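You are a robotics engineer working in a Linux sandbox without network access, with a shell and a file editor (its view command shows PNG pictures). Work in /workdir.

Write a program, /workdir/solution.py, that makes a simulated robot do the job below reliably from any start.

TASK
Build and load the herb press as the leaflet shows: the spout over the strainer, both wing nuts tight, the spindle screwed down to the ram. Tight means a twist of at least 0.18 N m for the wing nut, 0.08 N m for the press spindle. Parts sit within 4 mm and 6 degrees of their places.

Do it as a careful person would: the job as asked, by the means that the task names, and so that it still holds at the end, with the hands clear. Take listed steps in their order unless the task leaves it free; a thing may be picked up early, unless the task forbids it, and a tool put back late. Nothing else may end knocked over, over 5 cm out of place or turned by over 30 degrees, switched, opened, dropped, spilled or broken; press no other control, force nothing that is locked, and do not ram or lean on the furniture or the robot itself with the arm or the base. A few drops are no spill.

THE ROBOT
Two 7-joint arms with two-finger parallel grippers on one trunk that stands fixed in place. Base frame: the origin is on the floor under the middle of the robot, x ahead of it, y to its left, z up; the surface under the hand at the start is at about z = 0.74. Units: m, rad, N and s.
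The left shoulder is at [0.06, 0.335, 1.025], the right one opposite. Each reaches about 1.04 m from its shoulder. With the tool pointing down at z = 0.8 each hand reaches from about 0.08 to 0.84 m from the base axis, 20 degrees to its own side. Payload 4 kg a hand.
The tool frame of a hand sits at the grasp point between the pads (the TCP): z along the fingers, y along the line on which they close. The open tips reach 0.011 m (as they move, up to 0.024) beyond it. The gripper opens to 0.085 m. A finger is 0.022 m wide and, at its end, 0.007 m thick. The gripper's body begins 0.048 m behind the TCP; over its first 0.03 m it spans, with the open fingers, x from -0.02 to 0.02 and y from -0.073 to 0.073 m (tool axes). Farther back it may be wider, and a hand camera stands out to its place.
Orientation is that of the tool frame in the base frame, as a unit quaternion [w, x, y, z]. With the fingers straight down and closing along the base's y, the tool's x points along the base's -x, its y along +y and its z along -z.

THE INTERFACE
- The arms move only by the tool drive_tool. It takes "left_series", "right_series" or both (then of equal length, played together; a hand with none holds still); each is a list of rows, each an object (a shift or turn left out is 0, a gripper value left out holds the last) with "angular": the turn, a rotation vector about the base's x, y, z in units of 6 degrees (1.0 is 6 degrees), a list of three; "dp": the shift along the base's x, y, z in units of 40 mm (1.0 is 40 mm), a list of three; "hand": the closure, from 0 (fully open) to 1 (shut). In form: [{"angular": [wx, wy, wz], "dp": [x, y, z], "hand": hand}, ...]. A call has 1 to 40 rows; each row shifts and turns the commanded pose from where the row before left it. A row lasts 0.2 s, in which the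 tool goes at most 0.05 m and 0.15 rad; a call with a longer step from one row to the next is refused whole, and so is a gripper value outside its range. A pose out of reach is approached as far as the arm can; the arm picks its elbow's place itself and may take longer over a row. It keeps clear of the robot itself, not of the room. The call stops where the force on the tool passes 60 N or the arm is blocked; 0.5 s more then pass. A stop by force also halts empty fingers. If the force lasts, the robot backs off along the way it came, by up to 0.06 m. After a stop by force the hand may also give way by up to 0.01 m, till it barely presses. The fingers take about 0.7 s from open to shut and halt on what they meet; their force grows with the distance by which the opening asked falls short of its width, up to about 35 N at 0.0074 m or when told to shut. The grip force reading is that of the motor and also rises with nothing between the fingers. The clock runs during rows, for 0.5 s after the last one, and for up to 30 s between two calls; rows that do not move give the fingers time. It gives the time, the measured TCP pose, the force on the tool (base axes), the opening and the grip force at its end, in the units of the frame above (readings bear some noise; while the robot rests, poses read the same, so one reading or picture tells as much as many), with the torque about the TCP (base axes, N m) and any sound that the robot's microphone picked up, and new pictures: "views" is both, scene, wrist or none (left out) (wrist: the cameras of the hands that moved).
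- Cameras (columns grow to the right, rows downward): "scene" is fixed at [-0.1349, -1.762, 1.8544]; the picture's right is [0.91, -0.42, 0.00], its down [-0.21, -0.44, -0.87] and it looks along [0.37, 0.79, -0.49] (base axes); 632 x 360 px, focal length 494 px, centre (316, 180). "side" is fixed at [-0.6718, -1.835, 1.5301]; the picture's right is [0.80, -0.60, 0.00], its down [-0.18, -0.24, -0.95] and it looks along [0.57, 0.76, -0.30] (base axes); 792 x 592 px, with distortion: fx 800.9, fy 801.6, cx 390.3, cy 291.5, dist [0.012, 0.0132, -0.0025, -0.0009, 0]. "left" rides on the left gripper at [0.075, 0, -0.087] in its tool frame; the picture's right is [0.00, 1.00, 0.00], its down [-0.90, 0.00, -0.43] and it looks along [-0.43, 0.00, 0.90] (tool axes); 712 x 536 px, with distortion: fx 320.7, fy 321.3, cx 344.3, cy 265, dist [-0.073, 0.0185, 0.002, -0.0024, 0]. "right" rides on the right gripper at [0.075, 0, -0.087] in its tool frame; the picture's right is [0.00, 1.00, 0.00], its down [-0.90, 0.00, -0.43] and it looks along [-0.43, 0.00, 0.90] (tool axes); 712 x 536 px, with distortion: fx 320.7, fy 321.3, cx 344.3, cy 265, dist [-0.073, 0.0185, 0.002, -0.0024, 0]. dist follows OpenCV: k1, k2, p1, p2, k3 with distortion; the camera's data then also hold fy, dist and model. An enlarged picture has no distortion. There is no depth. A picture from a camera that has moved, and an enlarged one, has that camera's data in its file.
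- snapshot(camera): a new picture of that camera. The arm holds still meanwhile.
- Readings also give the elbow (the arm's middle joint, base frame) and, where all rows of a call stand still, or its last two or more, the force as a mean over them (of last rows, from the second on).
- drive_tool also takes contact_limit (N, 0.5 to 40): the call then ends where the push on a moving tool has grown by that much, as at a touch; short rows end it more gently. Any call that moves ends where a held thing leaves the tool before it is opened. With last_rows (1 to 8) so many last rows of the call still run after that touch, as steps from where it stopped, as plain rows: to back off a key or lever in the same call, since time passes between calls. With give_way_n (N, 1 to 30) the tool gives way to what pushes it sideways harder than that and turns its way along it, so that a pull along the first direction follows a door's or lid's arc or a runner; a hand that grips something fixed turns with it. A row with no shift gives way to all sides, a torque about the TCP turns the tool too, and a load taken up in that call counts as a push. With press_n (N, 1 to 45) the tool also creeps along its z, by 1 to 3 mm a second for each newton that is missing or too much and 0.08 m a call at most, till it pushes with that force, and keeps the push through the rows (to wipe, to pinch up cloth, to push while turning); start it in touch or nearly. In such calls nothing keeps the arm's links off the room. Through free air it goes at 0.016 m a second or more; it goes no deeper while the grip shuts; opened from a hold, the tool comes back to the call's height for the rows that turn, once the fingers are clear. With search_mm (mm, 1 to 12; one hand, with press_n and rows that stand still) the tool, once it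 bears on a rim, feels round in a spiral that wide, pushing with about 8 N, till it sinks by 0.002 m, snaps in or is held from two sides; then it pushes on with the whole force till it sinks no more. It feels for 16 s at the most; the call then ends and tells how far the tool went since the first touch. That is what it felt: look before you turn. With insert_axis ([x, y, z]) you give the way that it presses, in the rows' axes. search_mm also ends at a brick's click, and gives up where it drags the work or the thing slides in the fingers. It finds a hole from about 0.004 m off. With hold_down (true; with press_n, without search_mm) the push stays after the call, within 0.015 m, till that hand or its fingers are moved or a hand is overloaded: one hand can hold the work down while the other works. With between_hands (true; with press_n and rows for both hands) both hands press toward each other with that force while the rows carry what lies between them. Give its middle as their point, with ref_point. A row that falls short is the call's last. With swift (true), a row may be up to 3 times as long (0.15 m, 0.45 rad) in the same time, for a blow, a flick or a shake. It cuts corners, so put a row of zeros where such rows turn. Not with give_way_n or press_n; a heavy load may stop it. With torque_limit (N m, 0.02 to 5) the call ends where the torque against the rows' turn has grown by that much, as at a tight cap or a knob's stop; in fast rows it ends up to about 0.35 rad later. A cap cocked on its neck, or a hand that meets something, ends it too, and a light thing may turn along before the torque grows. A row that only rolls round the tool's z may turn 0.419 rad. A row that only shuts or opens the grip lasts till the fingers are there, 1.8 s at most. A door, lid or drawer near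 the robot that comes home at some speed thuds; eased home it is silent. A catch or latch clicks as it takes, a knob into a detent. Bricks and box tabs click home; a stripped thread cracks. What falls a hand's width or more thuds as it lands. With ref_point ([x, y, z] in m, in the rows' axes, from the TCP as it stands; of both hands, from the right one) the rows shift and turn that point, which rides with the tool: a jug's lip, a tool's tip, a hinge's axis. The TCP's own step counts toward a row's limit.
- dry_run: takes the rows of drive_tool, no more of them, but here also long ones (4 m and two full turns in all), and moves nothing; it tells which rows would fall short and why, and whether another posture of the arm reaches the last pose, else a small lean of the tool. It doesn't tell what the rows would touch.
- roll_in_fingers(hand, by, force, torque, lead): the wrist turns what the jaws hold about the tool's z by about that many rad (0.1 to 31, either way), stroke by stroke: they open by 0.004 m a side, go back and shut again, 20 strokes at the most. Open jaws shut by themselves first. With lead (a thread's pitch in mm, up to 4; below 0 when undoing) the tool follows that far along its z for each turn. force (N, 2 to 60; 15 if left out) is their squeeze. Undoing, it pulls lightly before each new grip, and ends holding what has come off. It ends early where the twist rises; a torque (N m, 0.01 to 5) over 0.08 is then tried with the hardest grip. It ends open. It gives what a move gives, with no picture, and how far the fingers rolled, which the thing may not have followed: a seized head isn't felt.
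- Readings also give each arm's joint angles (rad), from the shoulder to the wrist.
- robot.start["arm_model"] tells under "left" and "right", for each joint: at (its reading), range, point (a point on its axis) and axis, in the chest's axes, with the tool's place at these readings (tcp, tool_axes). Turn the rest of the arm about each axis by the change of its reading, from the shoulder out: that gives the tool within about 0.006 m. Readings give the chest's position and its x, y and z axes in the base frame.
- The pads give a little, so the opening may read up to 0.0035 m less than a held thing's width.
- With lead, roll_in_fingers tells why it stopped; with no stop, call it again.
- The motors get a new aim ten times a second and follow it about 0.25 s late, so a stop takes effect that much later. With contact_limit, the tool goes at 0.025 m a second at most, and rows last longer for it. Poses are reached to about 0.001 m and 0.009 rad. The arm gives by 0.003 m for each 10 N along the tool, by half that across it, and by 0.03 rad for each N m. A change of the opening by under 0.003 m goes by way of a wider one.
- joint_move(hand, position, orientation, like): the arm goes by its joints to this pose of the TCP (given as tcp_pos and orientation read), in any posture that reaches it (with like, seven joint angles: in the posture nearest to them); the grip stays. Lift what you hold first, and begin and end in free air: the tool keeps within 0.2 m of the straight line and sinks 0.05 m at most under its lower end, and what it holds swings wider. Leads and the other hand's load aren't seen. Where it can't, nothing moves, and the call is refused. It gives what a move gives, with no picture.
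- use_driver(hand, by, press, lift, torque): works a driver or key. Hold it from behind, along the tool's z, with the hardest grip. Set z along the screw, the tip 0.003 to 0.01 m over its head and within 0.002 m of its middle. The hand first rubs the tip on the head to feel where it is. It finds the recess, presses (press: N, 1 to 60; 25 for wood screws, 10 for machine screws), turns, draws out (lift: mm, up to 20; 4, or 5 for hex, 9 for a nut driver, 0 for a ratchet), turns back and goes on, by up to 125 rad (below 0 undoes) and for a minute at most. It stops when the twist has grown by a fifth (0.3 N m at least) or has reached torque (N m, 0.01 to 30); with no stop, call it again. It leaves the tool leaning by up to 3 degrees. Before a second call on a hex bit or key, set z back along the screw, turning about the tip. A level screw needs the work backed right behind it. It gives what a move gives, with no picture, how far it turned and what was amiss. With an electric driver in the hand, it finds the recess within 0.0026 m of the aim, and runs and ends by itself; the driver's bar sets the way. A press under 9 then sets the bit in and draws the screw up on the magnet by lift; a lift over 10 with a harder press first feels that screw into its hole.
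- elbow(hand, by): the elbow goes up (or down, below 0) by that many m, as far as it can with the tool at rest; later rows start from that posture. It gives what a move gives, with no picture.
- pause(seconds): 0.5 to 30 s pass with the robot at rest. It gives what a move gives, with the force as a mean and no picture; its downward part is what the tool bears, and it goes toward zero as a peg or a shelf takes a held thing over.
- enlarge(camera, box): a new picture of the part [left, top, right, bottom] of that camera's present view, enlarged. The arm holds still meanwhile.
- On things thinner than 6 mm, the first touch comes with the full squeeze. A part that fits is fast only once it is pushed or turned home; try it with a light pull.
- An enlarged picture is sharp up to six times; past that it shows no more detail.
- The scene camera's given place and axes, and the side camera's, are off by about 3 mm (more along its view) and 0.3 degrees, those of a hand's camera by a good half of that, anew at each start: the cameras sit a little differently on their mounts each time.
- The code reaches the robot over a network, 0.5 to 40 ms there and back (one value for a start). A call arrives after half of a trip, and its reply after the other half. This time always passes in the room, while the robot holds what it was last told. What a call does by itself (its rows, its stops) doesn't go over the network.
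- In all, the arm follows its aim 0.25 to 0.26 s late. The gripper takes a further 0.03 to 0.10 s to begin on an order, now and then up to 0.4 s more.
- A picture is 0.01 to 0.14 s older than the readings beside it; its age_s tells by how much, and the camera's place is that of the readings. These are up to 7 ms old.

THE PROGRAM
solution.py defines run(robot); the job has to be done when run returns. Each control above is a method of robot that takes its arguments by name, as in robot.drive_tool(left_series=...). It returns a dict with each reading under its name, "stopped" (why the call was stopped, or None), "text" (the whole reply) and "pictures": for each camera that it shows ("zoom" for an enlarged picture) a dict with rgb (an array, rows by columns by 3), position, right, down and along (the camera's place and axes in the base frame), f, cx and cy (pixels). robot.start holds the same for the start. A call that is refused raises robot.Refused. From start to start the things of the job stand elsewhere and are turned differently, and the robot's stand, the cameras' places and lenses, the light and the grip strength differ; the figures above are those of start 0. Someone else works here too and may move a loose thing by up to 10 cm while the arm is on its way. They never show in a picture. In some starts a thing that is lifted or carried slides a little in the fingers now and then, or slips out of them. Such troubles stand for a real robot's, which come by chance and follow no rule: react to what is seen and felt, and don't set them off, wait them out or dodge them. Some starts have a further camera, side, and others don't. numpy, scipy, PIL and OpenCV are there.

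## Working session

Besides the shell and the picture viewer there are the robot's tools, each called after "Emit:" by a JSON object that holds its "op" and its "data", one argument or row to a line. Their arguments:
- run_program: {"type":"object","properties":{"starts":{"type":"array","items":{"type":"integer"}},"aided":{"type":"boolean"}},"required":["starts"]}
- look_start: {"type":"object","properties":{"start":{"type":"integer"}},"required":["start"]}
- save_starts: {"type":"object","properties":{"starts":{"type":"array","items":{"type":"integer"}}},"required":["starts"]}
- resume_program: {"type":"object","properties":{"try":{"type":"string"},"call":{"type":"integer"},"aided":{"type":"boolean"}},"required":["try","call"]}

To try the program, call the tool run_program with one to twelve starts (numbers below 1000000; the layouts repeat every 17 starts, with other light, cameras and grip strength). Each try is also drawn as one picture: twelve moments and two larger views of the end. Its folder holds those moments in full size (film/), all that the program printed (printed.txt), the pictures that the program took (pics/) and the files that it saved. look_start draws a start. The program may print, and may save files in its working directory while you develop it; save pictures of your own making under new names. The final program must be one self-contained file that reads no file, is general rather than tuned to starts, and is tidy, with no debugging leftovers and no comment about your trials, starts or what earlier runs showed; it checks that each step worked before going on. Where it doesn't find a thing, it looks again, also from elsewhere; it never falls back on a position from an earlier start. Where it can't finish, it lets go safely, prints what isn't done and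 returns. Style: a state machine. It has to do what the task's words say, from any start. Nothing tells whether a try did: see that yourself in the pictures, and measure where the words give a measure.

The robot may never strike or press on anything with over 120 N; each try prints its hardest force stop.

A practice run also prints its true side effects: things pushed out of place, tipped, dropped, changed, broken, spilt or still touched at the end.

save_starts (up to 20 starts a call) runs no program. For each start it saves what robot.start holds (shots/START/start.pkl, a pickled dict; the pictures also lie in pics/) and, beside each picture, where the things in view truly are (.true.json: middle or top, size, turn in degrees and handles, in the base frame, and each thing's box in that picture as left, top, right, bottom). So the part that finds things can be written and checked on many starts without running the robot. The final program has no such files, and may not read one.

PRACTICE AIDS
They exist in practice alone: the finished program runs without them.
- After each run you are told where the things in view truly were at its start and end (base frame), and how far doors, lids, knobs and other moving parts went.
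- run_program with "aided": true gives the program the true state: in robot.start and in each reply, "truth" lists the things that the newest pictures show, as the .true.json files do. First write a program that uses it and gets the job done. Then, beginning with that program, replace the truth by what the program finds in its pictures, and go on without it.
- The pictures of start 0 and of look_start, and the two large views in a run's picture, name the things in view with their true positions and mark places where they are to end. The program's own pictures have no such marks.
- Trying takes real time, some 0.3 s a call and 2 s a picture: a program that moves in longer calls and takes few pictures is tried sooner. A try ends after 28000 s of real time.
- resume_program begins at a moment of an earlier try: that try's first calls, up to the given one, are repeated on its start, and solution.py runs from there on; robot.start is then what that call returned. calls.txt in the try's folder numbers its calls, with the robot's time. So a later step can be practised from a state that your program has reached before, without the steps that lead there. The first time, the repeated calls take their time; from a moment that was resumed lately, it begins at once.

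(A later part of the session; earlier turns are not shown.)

```bash
cd /workdir && cat src/60_plan.py src/45_search.py
```

```text
# ---------------------------------------------------------------- planning

@dataclass(eq=False)
class Thing:
    kind: Kind
    pose: Pose
    views: list = field(default_factory=list)
    seated: bool = False

    @property
    def middle(self):
        return self.pose(self.kind.shape.middle)


@dataclass(eq=False)
class Step:
    """A picture of the leaflet: a kind of part and its place on the frame, in mm.

    entry: how far it slides in or over. guide: the part whose middle it has to meet, if not the frame itself.
    pitch, travel, twist: a thread's lead, about how far it is screwed down, and the torque to leave it with, in N m.
    """
    kind: Kind
    spot: tuple
    height: float
    entry: float
    guide: Kind = None
    pitch: float = 0
    travel: float = 0
    twist: float = 0
    thing: Thing = None


def leaflet_steps():
    return [
        Step(CUP, RING, 12, 6),
        Step(STRAINER, RING, 34, 8, CUP),
        Step(PAN, PEDESTAL, 58, 5),
        Step(DISC, PEDESTAL, 67, 9, PAN),
        Step(BAG, PEDESTAL, 78, 1, DISC),
        Step(BASKET, PEDESTAL, 67, 36, DISC),
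        Step(RAM, PEDESTAL, 103, 19, BASKET),
        Step(BEAM, PEDESTAL, 153, 33),
        *(Step(COLLAR, post, 169, 17) for post in POSTS),
        *(Step(NUT, post, 185.5, 1, pitch=1.5, travel=7.5, twist=0.35) for post in POSTS),
        Step(SPINDLE, PEDESTAL, 172, 1, BEAM, pitch=5, travel=27, twist=0.2),
    ]


@dataclass(eq=False)
class Grip:
    """The tool's pose in the frame of the thing that it holds."""
    pose: Pose
    width: float
    cost: float


# Ways to hold each part: the width, the headings of the jaws in degrees, the places of their middle at heading 0, the
# heights of the fingertips (the best first) and a cost.
CENTRE = [(0, 0)]
HOLDS = {
    CUP: [(46, [0], CENTRE, [12], 0)],
    STRAINER: [(50, [0], CENTRE, [8], 0)],
    PAN: [(4, range(0, 360, 30), [(0, 50.3), (0, -50.3)], [11.5], 0)],
    DISC: [(50.4, [0], CENTRE, [1.5, 4], 0)],
    BAG: [(48, [0], CENTRE, [5], 0)],
    BASKET: [(58.5, [0], CENTRE, [32], 0)],
    RAM: [(23.7, [0], CENTRE, [22], 0)],
    BEAM: [(37.6, [0], CENTRE, [2, 7], 0), (21.4, [0], [(33, 0), (-33, 0)], [2, 7], 2),
           (21.4, [0], [(48, 0), (-48, 0)], [2, 7], 3)],
    COLLAR: [(23, [0], CENTRE, [1.3, 3.5], 0)],
    NUT: [(19, [0], CENTRE, [1.3, 4], 0), (19, [-22, 22], CENTRE, [1.3, 4], 1.5)],
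    SPINDLE: [(51.5, [0, 15], CENTRE, [52, 42], 0)],
}
# For screwing: how much wider the fingers open between strokes, and the height of their tips.
THREAD_HOLDS = {NUT: (36, 3), SPINDLE: (12, 54)}
LEANS = (0, -12, 12, -24, 24, -36)
ROOM = 12 * MM


@lru_cache(None)
def grips(kind):
    found = []
    for width, headings, places, heights, cost in HOLDS[kind]:
        for heading, (x, y), (rank, height), lean in product(headings, places, enumerate(heights), LEANS):
            turn, sin = rot(-EY * lean * DEG) @ DOWN, math.sin(lean * DEG)
            tips = np.array([x + 12 * sin, y, height + 11 * abs(sin)]) * MM
            pose = flat((0, 0, 0), heading * DEG) @ Pose(tips - fingertip(width * MM) * turn[:, 2], turn)
            if kind.shape.distance(pose(hand_points(width * MM + 8 * MM))).min() > 0.5 * MM:
                found.append(Grip(pose, width * MM, cost + rank + (lean / 13) ** 2))
    return found


def hand_points(gap):
    return gripper_shape(round(min(gap, OPEN), 3)).skin(6 * MM)


def alike(pose, fold):
    """The poses in which a thing looks the same as in this one."""
    count = fold or 24
    return [pose @ flat((0, 0, 0), 2 * math.pi * i / count) for i in range(count)]


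def clearance(points, others, stretch=8, most=ROOM):
    """How far the points keep from the table and from the others. Heights count stretch times."""
    low, high = points.min(0), points.max(0)
    least = min(most, stretch * (low[2] - TABLE))
    for shape, pose in others:
        middle = pose(shape.middle)
        if np.linalg.norm(middle - np.clip(middle, low, high)) < shape.radius + most:
            local = pose.local(points)
            near = local[((local > shape.bounds[0] - [most, most, 1]) & (local < shape.bounds[1] + most)).all(1)]
            if len(near):
                least = min(least, shape.distance(near, stretch, filled=True).min())
    return least


def tightness(tool, gaps, others):
    """A cost for the want of room round the hand at this pose, with its fingers at each of the gaps."""
    room = clearance(tool(np.vstack([hand_points(gap) for gap in gaps])), others)
    return 8 * (1 - room / ROOM) ** 2 + 30 * (room < 2 * MM) if room > -1 * MM else math.inf


def cheapest(options, extra_cost):
    """The least sum of a known cost and one that takes time to tell, with its option."""
    best = (math.inf, None)
    for cost, option in sorted(options, key=lambda entry: entry[0]):
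        if cost >= best[0]:
            break
        best = min(best, (cost + extra_cost(option), option), key=lambda entry: entry[0])
    return best


def plan_taking(arm, thing, grip, others):
    """The cost of the best way to take a thing with this grip, and that way: the tool's pose and its opening."""
    options = []
    for pose in alike(thing.pose, thing.kind.fold):
        tool = pose @ grip.pose
        cost = arm.strain(tool) + 0.02 * abs(wrap(tool.yaw - arm.tool.yaw))
        options += [(cost + extra, (tool, grip.width + spare)) for spare, extra in ((14 * MM, 0), (7 * MM, 1.5))]
    return cheapest(options, lambda way: tightness(way[0], (way[1], grip.width), others))


def plan_placing(arm, grip, places, others, step=None):
    """The cost of the best way to leave a held thing at one of the places, and that place."""
    threaded = step is not None and step.pitch > 0
    if threaded and angle_between(grip.pose.axis, -EZ) > 5 * DEG:
        return math.inf, None
    above = ((step.entry if step else 0) + 2) * MM * EZ
    options = []
    for place in places:
        tool = place @ grip.pose
        if threaded:
            cost = arm.strain(arm.rolled(tool.p + above, 0)) + 3 * wrap(arm.roll(tool) + 2.1 * arm.side) ** 2
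        else:
            cost = max(arm.strain(tool), arm.strain(tool.shifted(above))) + 0.05 * abs(wrap(tool.yaw - arm.tool.yaw))
        options.append((cost, place))
    gaps = (grip.width, grip.width + 9 * MM)
    return cheapest(options, lambda place: tightness((place @ grip.pose).shifted(1.5 * MM * EZ), gaps, others))


def free_spots(shape, table, others):
    """Places on the table or in a tray, clear of the others, where a thing can be set down, each with a cost."""
    spots = np.array([(x, y, 0) for x in np.arange(0.3, 0.75, 0.012) for y in np.arange(-0.4, 0.4, 0.012)])
    spots[:, 2] = ground(spots, others)
    room = within(table, spots)
    for other, pose in others:
        room = np.minimum(room, other.distance(pose.local(spots + 2 * MM * EZ), 100, filled=True))
    room -= np.hypot(*shape.skin(0.01)[:, :2].T).max()
    keep = (room > 8 * MM) & (spots[:, 2] < TABLE + 8 * MM)
    return zip(4 * np.maximum(1 - room[keep] / 0.04, 0), spots[keep])


def route(arm, goal, points, others):
    """Poses up, across and down to the goal, at the least height that clears the others. points: the hand and load."""
    start, best = arm.tool, (-math.inf, None)
    for height in np.arange(min(start.p[2], goal.p[2]), max(start.p[2], goal.p[2], 1.06) + 0.02, 0.015):
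        top, end = (pose.shifted(EZ * max(height - pose.p[2], 0)) for pose in (start, goal))
        level = [arm.within_reach(pose) for pose in arm.sweep(top, end)]
        halfway = [Pose((a.p + b.p) / 2, a.R) for a, b in zip(level, level[1:])]
        room = math.inf
        for pose in level + halfway:
            room = min(room, clearance(pose(points), others, 1.3, 22 * MM))
            if room < best[0]:
                break
        if room > best[0]:
            up = [arm.within_reach(pose) for pose in arm.sweep(start, top)[1:]]
            down = [arm.within_reach(end.shifted(t * (goal.p - end.p))) for t in (0, 0.33, 0.67)]
            best = room, (up if top.p[2] > start.p[2] else []) + level + (down if end.p[2] > goal.p[2] else []) + [goal]
        if room >= 22 * MM:
            break
    return best[1]


# ---------------------------------------------------------------- finding things

WHOLE_TABLE = ((0.2, -0.72), (1.05, 0.72))


def thin(rows, most):
    return rows[::max(1, math.ceil(len(rows) / most))]


def matches(shape, pose, steps, views, others, blur):
    """How well edges and colours agree with the views after each step (shift and turn), and how much is in sight."""
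    pivot = pose(shape.middle)
    turns = Rotation.from_rotvec(steps[:, 3:]).as_matrix().transpose(0, 2, 1)

    def moved(points):
        return (points - pivot) @ turns + (pivot + steps[:, None, :3])

    edges, sight = np.zeros(len(steps)), 1e-6
    sums, counts = dict.fromkeys(shape.patches, 0.05), dict.fromkeys(shape.patches, 0.1)
    for view in views:
        points, across = (thin(a, 110) for a in view.edges(shape, pose, others, 330))
        if len(points) < 8:
            continue
        weight = min(1, len(points) / min(60, len(shape.edge_points) / 2))
        pixels = view.project(moved(points))
        u, v = np.moveaxis(unit(view.project(moved(points + MM * across)) - pixels), -1, 0)
        grain = view.lookup(view.grain(view.blur_step(blur * view.scale(pivot))), pixels)
        edges += weight * (grain[..., 0] * (u * u - v * v) + grain[..., 1] * 2 * u * v).mean(1)
        sight += weight
        for colour, patch in shape.patches.items():
            points = pose(thin(patch, 36))
            points = points[view.sees(points + 2 * MM * pose.axis, shape, pose, others)]
            if len(points):
                share = len(points) / len(thin(patch, 36))
                tones = view.lookup(view.tone(view.blur_step(0.5 * MM * view.scale(pivot))), view.project(moved(points)))
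                sums[colour] = sums[colour] + share * view.likeness(colour, tones).mean(1)
                counts[colour] += share
    colours = math.prod(sums[c] / counts[c] for c in sums) ** (1 / len(sums))
    return edges / sight, colours + 0 * edges, sight


def quality(shape, pose, views, others):
    """How surely the views show the shape at this pose, from 0 to 1, and how many views' worth of it is in sight."""
    edges, colours, sight = matches(shape, pose, np.zeros((1, 6)), views, others, 0.5 * MM)
    return max(edges[0], 0) * colours[0], sight


def agreement(shape, pose, views, others):
    """How well the shape's edges alone agree with the views."""
    return matches(shape, pose, np.zeros((1, 6)), views, others, 0.3 * MM)[0][0]


def seek(shape, pose, views, others, spread, rounds=4):
    """The best match near a pose, by rounds of trials that draw together round the better ones."""
    random = np.random.default_rng(0)
    lever = np.array([1, 1, 1] + [shape.radius / 2] * 3)
    mixing, count = spread, 60 * max(1, int((np.linalg.norm(spread * lever, axis=1) > 0.5 * MM).sum()))
    for _ in range(rounds):
        steps = random.standard_normal((count, 6)) @ mixing
        steps[0] = 0
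        blur = np.clip(0.4 * np.linalg.norm(mixing * lever, axis=0).max(), 0.5 * MM, 2.5 * MM)
        edges, colours, _ = matches(shape, pose, steps, views, others, blur)
        best = steps[np.argsort(-(edges + 0.5 * colours))[:count // 10]]
        step = best[:len(best) // 3].mean(0)
        values, vectors = np.linalg.eigh((best - step).T @ (best - step) / len(best) + 0.01 * spread.T @ spread)
        mixing = np.sqrt(np.maximum(values, 0))[:, None] * vectors.T
        pose = pose.turned(step[3:], pose(shape.middle)).shifted(step[:3])
    return pose


def plan_of(views, colour, corner, cell, size):
    """How much each cell of a level grid has the colour, over the views that show it."""
    seen = np.array([view.onto_plane(view.unblocked, corner, cell, size) for view in views])
    like = np.array([view.onto_plane(view.colour_image(colour), corner, cell, size) for view in views])
    return ((like * seen).sum(0) + 0.03) / (seen.sum(0) + 0.1)


def table_outline(views):
    """The corners of the part of the table that the views show."""
    cell, corner = 5 * MM, np.array([0.15, -0.85, TABLE])
    wood = (plan_of(views, "wood", corner, cell, (200, 340)) > 0.55).astype(np.uint8)
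    cells = np.argwhere(cv2.morphologyEx(wood, cv2.MORPH_OPEN, np.ones((4, 4))))
    return cv2.convexHull((corner[:2] + cells * cell).astype(np.float32))[:, 0]


def within(outline, points):
    """How far points lie inside a convex outline."""
    inward = unit(np.roll(outline, -1, 0) - outline) @ np.array([[0, 1], [-1, 0]])
    return (points[..., :2] @ inward.T - (outline * inward).sum(1)).min(-1)


def colour_hints(shape, stances, views, region, allowed):
    """Poses, among the stances shifted about the region, at which the views show the shape's colours."""
    cell = 2 * MM if shape.radius < 0.12 else 4 * MM
    margin = math.ceil((shape.radius + 0.1 * (shape.radius > 0.2) + 0.02) / cell)
    inner = tuple(int(n) for n in np.subtract(region[1], region[0]) / cell)
    corner, size = np.array(region[0]) - margin * cell, tuple(n + 2 * margin for n in inner)

    @lru_cache(None)
    def plan(colour, level):
        return plan_of(views, colour, np.r_[corner, level * 2 * cell], cell, size)

    best, which = np.zeros(inner, np.float32), np.zeros(inner, int)
    for index, stance in enumerate(stances):
        score = 1
        for colour, patch in shape.patches.items():
            points, total = stance(thin(patch, 32)), 0
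            for x, y, z in points:
                i, j = margin + round(x / cell), margin + round(y / cell)
                layer = plan(colour.removeprefix("not "), round(z / (2 * cell)))
                total = total + layer[i:i + inner[0], j:j + inner[1]]
            share = total / len(points)
            score = score * ((1 - share) ** 3 if colour.startswith("not ") else share + 0.2 * (colour == "grey"))
        which[score > best] = index
        best = np.maximum(best, score)
    floor = 0.05 * best.max()
    for _ in range(300):
        i, j = np.unravel_index(best.argmax(), inner)
        if best[i, j] <= floor:
            return
        pose = stances[which[i, j]].shifted([region[0][0] + i * cell, region[0][1] + j * cell, 0])
        if allowed(pose):
            floor = max(floor, 0.2 * best[i, j])
            yield pose
        cv2.circle(best, (int(j), int(i)), int(0.9 * shape.radius / cell), 0, -1)


def overlap(shape, pose, others):
    """The share of a shape that lies inside the frame or a tray, or that shares its spot with some other thing."""
    points, shares = pose(shape.skin(shape.radius / 6)), [0]
    for other, place in others:
        if np.linalg.norm(place(other.middle) - pose(shape.middle)) < shape.radius + other.radius:
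            bears = any(other is kind.shape for kind in SUPPORTS)
            shares.append((other.distance(place.local(points), 1 if bears else 0) <= 0).mean())
    return max(shares)


def settle(kind, hint, views, others, shift, twist):
    """The best match for a thing that rests near the hinted pose, as (quality, pose)."""
    shape = kind.shape
    rise, lean = kind.slack
    spread = freedom((shift, shift, rise), (lean, lean, twist * bool(kind.fold)))
    near = [view for view in views if view.inside(view.project(hint(shape.skin(0.02)))).mean() > 0.3]
    pose = refine(shape, seek(shape, hint, near, others, spread), near, others, spread, (1.5, 1, 0.8, 0.8))
    merit, sight = quality(shape, pose, near, others)
    return merit * min(1, sight), pose


def ground(points, others):
    """The height of the table, tray or frame plate under the points."""
    level = np.full(points.shape[:-1], TABLE)
    for shape, pose in others:
        if any(shape is kind.shape for kind in SUPPORTS):
            corner = shape.boxes[0][1]
            level[(abs(pose.local(points)[..., :2]) < corner[:2]).all(-1)] = TABLE + corner[2]
    return level


def fit_resting(kind, pose, views, others):
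    """Fit a thing to the views. It lies flat on the ground, unless something props it up."""
    shape, (rise, lean), twist = kind.shape, kind.slack, 5 * bool(kind.fold)
    free = refine(shape, pose, views, others, freedom((3, 3, rise), (lean, lean, twist)))
    drop, ray = ground(free.p, others) - free.p[2], free(shape.middle) - views[-1].camera.p
    if abs(drop) > 8 * MM or angle_between(free.axis, EZ) > 10 * DEG:
        return free
    laid = refine(shape, upright(free).shifted(ray * drop / ray[2]), views, others, freedom((3, 3, 0), (0, 0, twist)))
    propped = clearance(laid(shape.skin(3 * MM)) + 1 * MM * EZ, others, 1) < -0.3 * MM
    poorer = agreement(shape, laid, views[-1:], others) < 0.75 * agreement(shape, free, views[-1:], others)
    note("   resting", (free.p - laid.p) / MM, angle_between(free.axis, EZ) / DEG, "propped" * int(propped), "poorer" * int(poorer), agreement(shape, laid, views[-1:], others), agreement(shape, free, views[-1:], others))  # dev
    return free if propped or poorer else laid


def fit_held(kind, expected, view, others):
    """Fit a thing that is between the fingers. It may have slid down in them, and swung about the line between them."""
    shape, tool, lean, twist = kind.shape, view.tool, bool(kind.slack[1]), bool(kind.fold)
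    firm = freedom((0.6, 0.5, 1.2), (0.5 * lean, 1.2 * lean, 2 * twist), flat(tool.p, tool.yaw).R)

    def trial(slide, tip):
        start = expected.turned(tool.R[:, 1] * tip * DEG, tool(12 * MM * EZ)).shifted(-slide * MM * EZ)
        pose = refine(shape, start, [view], others, firm, (2, 1.3, 0.8, 0.5))
        strange = 0.02 * abs((pose.p - start.p) @ tool.R[:, 0]) / MM + 0.003 * slide + 0.008 * abs(tip)
        return agreement(shape, pose, [view], others) - strange, pose

    trials = [trial(*move) for move in product((0, 2, 4, 7), (0, -5, 5, -11, 11) if lean else (0,))]
    return max(trials, key=lambda entry: entry[0])[1]


def search(kind, views, others, table, region=WHOLE_TABLE, wanted=1):
    """The likeliest places where things of this kind stand upright or nearly so, as (quality, pose)."""
    shape = kind.shape
    turn = 2 * math.pi / kind.fold if kind.fold else 0
    count = max(1, round(turn / np.clip(0.012 / shape.radius, 4 * DEG, 15 * DEG)))
    stances = [flat(EZ * (TABLE + z * MM), turn * i / count) for z in kind.heights for i in range(count)]

    def free(pose, rivals, rise, share):
        return kind in FIXTURES or overlap(shape, pose.shifted(rise * EZ), rivals) < share

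    hints = colour_hints(shape, stances, views, region,
                         lambda pose: within(table, pose.p) > -0.01 and free(pose, others, 6 * MM, 0.6))
    found, kept = [], []
    for tried, hint in enumerate(islice(hints, 2 if kind in FIXTURES else 10 * wanted), 1):
        for pose in (hint, hint.turned(EZ * math.pi))[:1 + (kind in (FRAME, CREAM_TRAY))]:
            found.append(settle(kind, pose, views, others, 6 if kind in FIXTURES else 3, 0.6 * turn / count / DEG))
        kept = []
        for merit, pose in sorted(found, key=lambda entry: -entry[0]):
            if merit > kind.least and free(pose, others + [(shape, place) for _, place in kept], 3 * MM, 0.3):
                kept.append((merit, pose))
        if sum(merit > 1.5 * kind.least for merit, _ in kept) >= wanted and (tried > wanted or kind in FIXTURES):
            break
    return kept[:wanted]
```

```bash
cd /workdir && cat src/20_shapes.py src/30_parts.py
```

```text
# ---------------------------------------------------------------- shapes

class Shape:
    """Solids, sharp edges and coloured patches of a thing. They are given in mm and kept in m."""

    def __init__(self, step=2.0):
        self.step = step
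        self.tubes, self.boxes, self.sides, self.shoulders = [], [], [], []
        self.edge_points, self.edge_tangents = np.zeros((0, 3)), np.zeros((0, 3))
        self.patches = {}

    def tube(self, outer, inner, z0, z1, x=0, y=0):
        self.tubes.append(np.array([outer, inner, z0, z1, x, y]) * MM)
        return self

    def box(self, x0, x1, y0, y1, z0, z1):
        self.boxes.append(np.array([[x0, y0, z0], [x1, y1, z1]]) * MM)
        return self

    def edges(self, points, tangents):
        self.edge_points = np.vstack([self.edge_points, points * MM])
        self.edge_tangents = np.vstack([self.edge_tangents, unit(tangents)])
        return self

    def around(self, r, start=0, end=360):
        count = max(6, int(max(24, 2 * math.pi * r / self.step) * (end - start) / 360))
        a = (start + (np.arange(count) + 0.5) / count * (end - start)) * DEG
        return np.c_[np.cos(a), np.sin(a), 0 * a]

    def along(self, p, q):
        p, q = np.array(p, float), np.array(q, float)
        count = max(3, int(np.linalg.norm(q - p) / self.step))
        return p + (np.arange(count)[:, None] + 0.5) / count * (q - p)

    def circle(self, r, z, x=0, y=0, start=0, end=360):
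        u = self.around(r, start, end)
        return self.edges(r * u + [x, y, z], np.cross(EZ, u))

    def wave(self, r, z, depth, lobes):
        """A circle whose radius swells and shrinks."""
        u = self.around(r)
        a = lobes * np.arctan2(u[:, 1:2], u[:, :1])
        return self.edges((r + depth * np.cos(a)) * u + z * EZ, r * np.cross(EZ, u) - lobes * depth * np.sin(a) * u)

    def line(self, *corners):
        for p, q in zip(corners, corners[1:]):
            points = self.along(p, q)
            self.edges(points, np.tile(np.subtract(q, p), (len(points), 1)))
        return self

    def side(self, r, z0, z1, x=0, y=0):
        """A cylinder's wall, whose outline depends on where it is seen from."""
        self.sides.append((r * MM, self.along([x, y, z0], [x, y, z1]) * MM))
        return self

    def shoulder(self, r, z, rounding):
        """A rounded upper rim, which shows an edge on its far side only."""
        outward = self.around(r)
        self.shoulders.append((outward, ((r - rounding) * outward + (z - rounding) * EZ) * MM, rounding * MM))
        return self

    def patch(self, colour, points):
        self.patches[colour] = np.vstack([self.patches.get(colour, points[:0]), points * MM])
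        return self

    def ring(self, colour, r, z, x=0, y=0):
        return self.patch(colour, r * self.around(r / 2) + [x, y, z])

    def stripe(self, colour, p, q):
        return self.patch(colour, self.along(p, q)[::2])

    def border(self, colour, x, y, z):
        corners = [(-x, -y, z), (x, -y, z), (x, y, z), (-x, y, z), (-x, -y, z)]
        return self.patch(colour, np.vstack([self.along(p, q)[::4] for p, q in zip(corners, corners[1:])]))

    def distance(self, points, stretch=1, filled=False):
        """Signed distance of points, in the shape's own frame, from its solids.

        Heights count stretch times. With filled, all that lies under a solid counts as solid too.
        """
        x, y, z = np.moveaxis(points, -1, 0)
        best = np.full(x.shape, np.inf)
        for outer, inner, z0, z1, cx, cy in self.tubes:
            r = np.hypot(x - cx, y - cy)
            a = np.maximum(r - outer, inner - r) if inner else r - outer
            b = stretch * np.maximum(z0 - filled - z, z - z1)
            best = np.minimum(best, np.where((a > 0) & (b > 0), np.hypot(a, b), np.maximum(a, b)))
        for low, high in self.boxes:
            a, b = np.maximum(low[0] - x, x - high[0]), np.maximum(low[1] - y, y - high[1])
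            c = stretch * np.maximum(low[2] - filled - z, z - high[2])
            outside = np.sqrt(np.maximum(a, 0) ** 2 + np.maximum(b, 0) ** 2 + np.maximum(c, 0) ** 2)
            best = np.minimum(best, np.where(outside > 0, outside, np.maximum(a, np.maximum(b, c))))
        return best

    def blocks(self, points, eye, grow):
        """Which of the lines from the points to the eye pass through the solids, made wider by grow."""
        ways = (eye - points + 1e-9)[:, None]
        starts = points[:, None] + 1 * MM * unit(ways)
        hit = np.zeros(len(points), bool)
        if self.boxes:
            low, high = np.moveaxis(self.boxes, 1, 0) + np.outer([-1, 1], [grow, grow, -0.5 * MM])[:, None]
            a, b = (low - starts) / ways, (high - starts) / ways
            hit |= (np.maximum(np.minimum(a, b).max(2), 0) < np.minimum(np.maximum(a, b).min(2), 0.9)).any(1)
        if self.tubes:
            outer, inner, z0, z1, x, y = np.transpose(self.tubes)
            a, b = ((z - starts[..., 2]) / ways[..., 2] for z in (z0 + 0.5 * MM, z1 - 0.5 * MM))
            first, last = np.maximum(np.minimum(a, b), 0), np.minimum(np.maximum(a, b), 0.9)
            x, y, u, v = starts[..., 0] - x, starts[..., 1] - y, ways[..., 0], ways[..., 1]
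            nearest = np.clip(-(x * u + y * v) / (u * u + v * v), first, last)
            r_first, r_near, r_last = (np.hypot(x + t * u, y + t * v) for t in (first, nearest, last))
            hit |= ((first < last) & (r_near < outer + grow) & (np.maximum(r_first, r_last) > inner - grow)).any(1)
        return hit

    def outline(self, eye):
        """Points and tangents of all the edges, as seen from a point in the shape's frame."""
        points, tangents = [self.edge_points], [self.edge_tangents]
        for r, middles in self.sides:
            to_eye = (eye - middles[0]) * [1, 1, 0]
            cos = r / max(np.linalg.norm(to_eye), 1e-9)
            if cos < 0.6:
                u = unit(to_eye)
                for sign in (1, -1):
                    points.append(middles + r * (cos * u + sign * math.sqrt(1 - cos ** 2) * np.cross(EZ, u)))
                    tangents.append(np.tile(EZ, (len(middles), 1)))
        for outward, middles, rounding in self.shoulders:
            normals = unit(np.cross(np.cross(EZ, outward), eye - middles))
            points.append((middles + rounding * normals)[normals[:, 2] > 0.1])
            tangents.append(np.cross(EZ, outward)[normals[:, 2] > 0.1])
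        return np.vstack(points), np.vstack(tangents)

    @cached_property
    def bounds(self):
        corners = [[[x - r, y - r, z0], [x + r, y + r, z1]] for r, _, z0, z1, x, y in self.tubes]
        corners = np.vstack(corners + self.boxes)
        return np.array([corners.min(0), corners.max(0)])

    @cached_property
    def middle(self):
        return self.bounds.mean(0)

    @cached_property
    def radius(self):
        return np.linalg.norm(self.bounds[1] - self.middle)

    @lru_cache(64)
    def skin(self, step):
        """Points all over the solids' surfaces."""
        def span(a, b):
            return np.linspace(a, b, max(2, math.ceil((b - a) / step) + 1))
        points = []
        for outer, inner, z0, z1, x, y in self.tubes:
            for r in span(inner, outer):
                a = span(0, 2 * math.pi * max(r, 2 * step))[:-1] / max(r, 2 * step)
                for z in span(z0, z1) if r == outer else (z0, z1):
                    points.append(np.c_[x + r * np.cos(a), y + r * np.sin(a), z + 0 * a])
        for low, high in self.boxes:
            grid = np.stack(np.meshgrid(*map(span, low, high)), -1).reshape(-1, 3)
            points.append(grid[((grid == low) | (grid == high)).any(1)])
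        return np.vstack(points)


def fingertip(gap):
    """How far the fingertips reach beyond the TCP at this opening: the fingers swing on links."""
    return math.sqrt(0.05715 ** 2 - (gap / 2 - 0.0058) ** 2) - 0.0328


@lru_cache(64)
def gripper_shape(gap):
    tip, half = fingertip(gap) / MM, gap / 2 / MM
    s = Shape().box(-20, 20, -28, 28, -100, -46).tube(40, 0, -300, -97)
    s.box(-54, -27, -19, 19, -121, -77).box(62, 100, -16, 16, -118, -80).box(30, 82, -46, 46, -162, -138)
    for sign in (1, -1):
        for x, y0, y1, z0, z1 in (
                (11, half, half + 7, tip - 38, tip),
                (11, half + 7, half + 13.5, tip - 38, tip - 5.5),
                (16, half + 1, half + 22, tip - 52, tip - 35),
                (12, half + 18, half + 33, tip - 58, tip - 42),
                (19, half / 2 + 2, half / 2 + 24, tip - 70, tip - 50),
                (8, 40, 63 + half * 0.28, -95, tip - 58 - (42.5 - half) * 0.25)):
            s.box(-x, x, *sorted((sign * y0, sign * y1)), z0, z1)
    return s


def finger_outline(gap):
    """The fingers' edges as the hand's camera sees them."""
    tip, half = fingertip(gap) / MM, gap / 2 / MM
    s = Shape(1)
    for sign in (1, -1):
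        inner, outer = sign * half, sign * (half + 7)
        s.line((-10.5, inner, tip - 5), (-10.5, inner, tip - 15)).line((-6, inner, tip), (6, inner, tip))
        s.line((10.3, inner + sign, tip - 1.7), (10.3, outer - sign, tip - 1.7))
        s.line((11, outer, tip - 4), (11, outer, tip - 9))
        s.line((11, inner + 2 * sign, tip - 5), (11, inner + 2 * sign, tip - 25))
    return s


RING, PEDESTAL, POSTS = (0, -55), (0, 28.1), ((-80, 28.1), (80, 28.1))


def frame_shape():
    s = Shape(3).box(-110, 110, -90, 90, 0, 11.5).tube(28, 24, 11, 16.3, *RING).tube(28, 25.5, 16, 18, *RING)
    s.tube(36, 0, 11, 61, *PEDESTAL).tube(34, 0, 60, 63, *PEDESTAL)
    x, y = 109.7, 89.7
    for z in (0.7, 11):
        s.line((-x, -y, z), (x, -y, z), (x, y, z), (-x, y, z), (-x, -y, z))
    s.circle(28, 18.1, *RING).circle(24, 16.4, *RING).circle(36, 61.6, *PEDESTAL).side(36, 14, 59, *PEDESTAL)
    for x, y in POSTS:
        s.tube(13, 0, 11, 17, x, y).tube(8.9, 0, 17, 152.5, x, y).tube(4.7, 0, 152, 185.5, x, y)
        s.circle(13.05, 17.7, x, y).circle(8.95, 152.6, x, y).circle(4.25, 185.7, x, y)
        s.side(8.95, 20, 150, x, y).side(4.9, 157, 184, x, y)
        s.ring("steel", 11, 17, x, y)
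    return s.ring("green", 28, 63, *PEDESTAL).border("green", 102, 82, 12).border("not green", 119, 99, 12)


def tray_shape(colour):
    s = Shape(6).box(-120, 120, -150, 150, 0, 5)
    for sign in (1, -1):
        s.box(*sorted((sign * 116, sign * 120)), -150, 150, 0, 12)
        s.box(-120, 120, *sorted((sign * 146, sign * 150)), 0, 12)
    for x, y in ((120, 150), (116, 146)):
        s.line((-x, -y, 12), (x, -y, 12), (x, y, 12), (-x, y, 12), (-x, -y, 12))
    return s.border(colour, 107, 137, 5).border("not " + colour, 129, 159, 5)


def fitted_tray_shape():
    s = tray_shape("cream").tube(13, 0, 5, 40, 15, 95).circle(13, 40, 15, 95).circle(8, 40, 15, 95)
    for y in (-45, 45):
        s.box(60, 104, y - 4, y + 4, 5, 17)
        s.line((60, y - 4, 17), (104, y - 4, 17)).line((60, y + 4, 17), (104, y + 4, 17))
    for x in (-70, 5):
        s.tube(4, 0, 5, 13, x, -55).tube(4, 0, 5, 13, x, -110)
    return s


def leaflet_shape():
    s = Shape(6)
    for step in range(1, 16):
        s.box(-210, 210, step * 12, 190, 0, step * 16.7)
    s.line((-210, 130, 183), (-210, 0, 2), (210, 0, 2), (210, 130, 183))
    s.stripe("paper", (-200, 4, 6), (200, 4, 6)).stripe("wood", (-200, -9, 0), (200, -9, 0))
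    for sign in (1, -1):
        s.stripe("paper", (sign * 203, 5, 9), (sign * 203, 50, 72))
        s.stripe("not paper", (sign * 220, 5, 0), (sign * 220, 30, 0))
    return s


def cup_shape():
    s = Shape().tube(23, 20.8, 0, 30).tube(23, 0, 0, 3)
    s.circle(23, 30).circle(20.8, 30).circle(22.9, 0.7).side(23, 2, 29)
    return s.ring("white", 21.9, 30).ring("grey", 12, 30).ring("not white", 30, 30)


def strainer_shape():
    s = Shape().tube(25, 22.5, 7.5, 18).tube(19, 0, 0, 2.4).tube(20, 17, 2, 7.5)
    s.circle(25, 18).circle(22.5, 18).circle(25, 7.8).circle(15.5, 2.4).side(25, 8, 17)
    return s.ring("brass", 23.7, 18).ring("brass", 22.3, 13).ring("grey", 5, 3).ring("not brass", 32, 18)


def pan_shape():
    s = Shape(3).tube(52, 49.2, 5, 24).tube(52, 0, 5, 9).tube(39, 36, 0, 5).tube(3.7, 0, 9, 18)
    s.box(-8.5, 8.5, -78, -50, 5, 9).box(-8.5, -6.5, -78, -50, 9, 16).box(6.5, 8.5, -78, -50, 9, 16)
    s.circle(52, 23.9, start=-78, end=258).circle(49.2, 23.9, start=-78, end=258).side(52, 6, 23)
    s.line((-8.5, -53, 16), (-8.5, -78, 16)).line((8.5, -53, 16), (8.5, -78, 16))
    for x in (-6, 0, 6):
        s.stripe("grey", (x, -57, 14), (x, -77, 14))
    return s.ring("steel", 40, 12).ring("not steel", 60, 24)


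def disc_shape():
    s = Shape().tube(25.2, 4.5, 0, 11.2)
    s.circle(25.25, 11.3).circle(25.2, 0.7).circle(4.5, 10.3).side(25.2, 1, 10)
    return s.ring("black", 21.5, 11.3).ring("black", 12, 11.3).ring("not black", 32, 11.3)


def bag_shape():
    s = Shape().tube(23.3, 0, 5, 20).tube(20, 0, 0, 25)
    s.circle(24.4, 12.5).shoulder(23.8, 24.9, 7)
    return s.ring("yellow", 18, 25).ring("yellow", 7, 25).ring("not yellow", 31, 20)


def basket_shape():
    s = Shape().tube(29, 26.5, 0, 54.5)
    s.circle(28.8, 54.5).circle(26.5, 54.5).circle(28.5, 0).side(29.2, 2, 54)
    return s.ring("brown", 27.6, 54.5).ring("brown", 27.6, 30).ring("not brown", 36, 54.5)


def ram_shape():
    s = Shape().tube(25.5, 0, 0, 7).tube(11.8, 0, 7, 41.5)
    s.circle(25.4, 7.2).circle(11.6, 41.3).circle(25.5, 1.2).side(12, 10, 40)
    return s.ring("steel", 22, 7.5).ring("grey", 6, 42).ring("not steel", 32, 7.5)


def beam_shape():
    s = Shape().box(-70, -14, -10.7, 10.7, 0, 15.7).box(14, 70, -10.7, 10.7, 0, 15.7)
    s.tube(18.8, 7.5, 0, 15.7).tube(13, 7.5, 15, 19.8).circle(12.9, 19.8).circle(7.5, 17.8).ring("brass", 11, 20)
    for sign in (1, -1):
        s.tube(14.4, 5.7, 0, 15.7, sign * 80).circle(5.7, 15.7, sign * 80).side(14.4, 1, 15, sign * 80)
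        for z in (0.3, 15.5):
            s.circle(14.4, z, sign * 80, start=90 - sign * 90 - 125, end=90 - sign * 90 + 125)
            s.circle(18.8, z, start=sign * 90 - 50, end=sign * 90 + 50)
            s.line((-69, sign * 10.8, z), (-17, sign * 10.8, z)).line((17, sign * 10.8, z), (69, sign * 10.8, z))
        s.stripe("green", (sign * 20, 0, 16), (sign * 72, 0, 16)).ring("green", 10, 16, sign * 80)
        s.stripe("not green", (-90, sign * 28, 16), (90, sign * 28, 16))
    return s


def collar_shape():
    s = Shape(1.5).tube(11.4, 5.5, 0, 8.8)
    s.circle(11.38, 8.8).circle(11.5, 0.2).circle(6.55, 9.1).circle(5.58, 8).circle(5.55, 1).side(11.48, 1, 8)
    return s.ring("brass", 8.5, 8.5).ring("not brass", 17, 8.5)


def nut_shape():
    s = Shape(1.5).tube(9.5, 5.2, 0, 10).circle(9.5, 9.7).circle(5.25, 9.7).circle(9.5, 0.6).ring("steel", 7.3, 10)
    for sign in (1, -1):
        s.box(*sorted((sign * 9, sign * 15)), -2, 2, 2, 13).box(*sorted((sign * 14, sign * 23)), -2, 2, 10, 19)
        for y in (-2, 2):
            s.line((sign * 9.5, y, 11), (sign * 15, y, 19), (sign * 20, y, 21), (sign * 23.5, y, 16))
        s.stripe("grey", (sign * 10, 0, 11), (sign * 22, 0, 17))
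        s.stripe("not steel", (-16, sign * 15, 10), (16, sign * 15, 10))
        s.stripe("not steel", (sign * 30, -8, 10), (sign * 30, 8, 10))
    return s


def spindle_shape():
    s = Shape(1.5).tube(6.6, 0, 0, 63).tube(24.8, 0, 63, 75).tube(20, 0, 75, 77)
    s.wave(25.25, 75.1, 0.6, 12).wave(25.25, 63.1, 0.6, 12).circle(6.5, 0.8).side(6.85, 2, 58)
    return s.ring("black", 21, 77).ring("black", 10, 78).ring("not black", 33, 77)


@dataclass(eq=False)
class Kind:
    """A kind of thing.

    least: the poorest match that still counts as seeing it. fold: how often it repeats in a turn about its axis
    (0: it is round). heights: how far above the table it may rest, in mm. slack: how far it may be off that, in mm
    and degrees.
    """
    name: str
    shape: Shape
    least: float
    fold: int = 0
    heights: tuple = (2.5,)
    slack: tuple = (3, 2)
    count: int = 1


FRAME = Kind("press frame", frame_shape(), 0.17, 1, (0,), (0, 0))
TEAL_TRAY = Kind("teal tray", tray_shape("teal"), 0.25, 2, (0,), (0, 0))
CREAM_TRAY = Kind("cream tray", fitted_tray_shape(), 0.25, 1, (0,), (0, 0))
LEAFLET = Kind("leaflet", leaflet_shape(), 0.25, 1, (0,), (0, 0))
CUP = Kind("oil cup", cup_shape(), 0.33)
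STRAINER = Kind("strainer", strainer_shape(), 0.25, slack=(3, 5))
PAN = Kind("drip pan", pan_shape(), 0.3, 1)
DISC = Kind("drain disc", disc_shape(), 0.3)
BAG = Kind("herb bag", bag_shape(), 0.2, slack=(3, 0))
BASKET = Kind("stave basket", basket_shape(), 0.17)
RAM = Kind("ram", ram_shape(), 0.22)
BEAM = Kind("beam", beam_shape(), 0.28, 2, (2.5, 13), (5, 8))
COLLAR = Kind("collar", collar_shape(), 0.25, count=2)
NUT = Kind("wing nut", nut_shape(), 0.17, 2, slack=(3, 8), count=2)
SPINDLE = Kind("spindle", spindle_shape(), 0.28, 12)
SUPPORTS = (FRAME, TEAL_TRAY, CREAM_TRAY)
FIXTURES = SUPPORTS + (LEAFLET,)
PARTS = (CUP, STRAINER, PAN, DISC, BAG, BASKET, RAM, BEAM, COLLAR, NUT, SPINDLE)

# Mean and spread of log(red / green), log(blue / green) and log(green), counted from the table's wood.
COLOURS = {
    "wood": ((0, 0, -0.1), (0.03, 0.035, 0.4)),
    "cream": ((-0.09, 0.12, 0.15), (0.025, 0.03, 0.35)),
    "teal": ((-0.68, 0.26, -0.35), (0.12, 0.04, 0.35)),
    "green": ((-0.47, 0.05, -0.5), (0.08, 0.04, 0.3)),
    "black": ((-0.13, 0.25, -0.95), (0.04, 0.05, 0.22)),
    "steel": ((-0.11, 0.215, -0.2), (0.035, 0.035, 0.25)),
    "grey": ((-0.11, 0.215, -0.3), (0.045, 0.04, 0.5)),
    "white": ((-0.12, 0.21, 0.2), (0.04, 0.035, 0.28)),
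    "paper": ((-0.11, 0.2, 0.25), (0.035, 0.05, 0.35)),
    "brass": ((0.08, -0.46, -0.45), (0.06, 0.13, 0.3)),
    "yellow": ((0.04, -0.36, -0.08), (0.03, 0.05, 0.22)),
    "brown": ((0.12, -0.11, -0.5), (0.045, 0.07, 0.35)),
}
```

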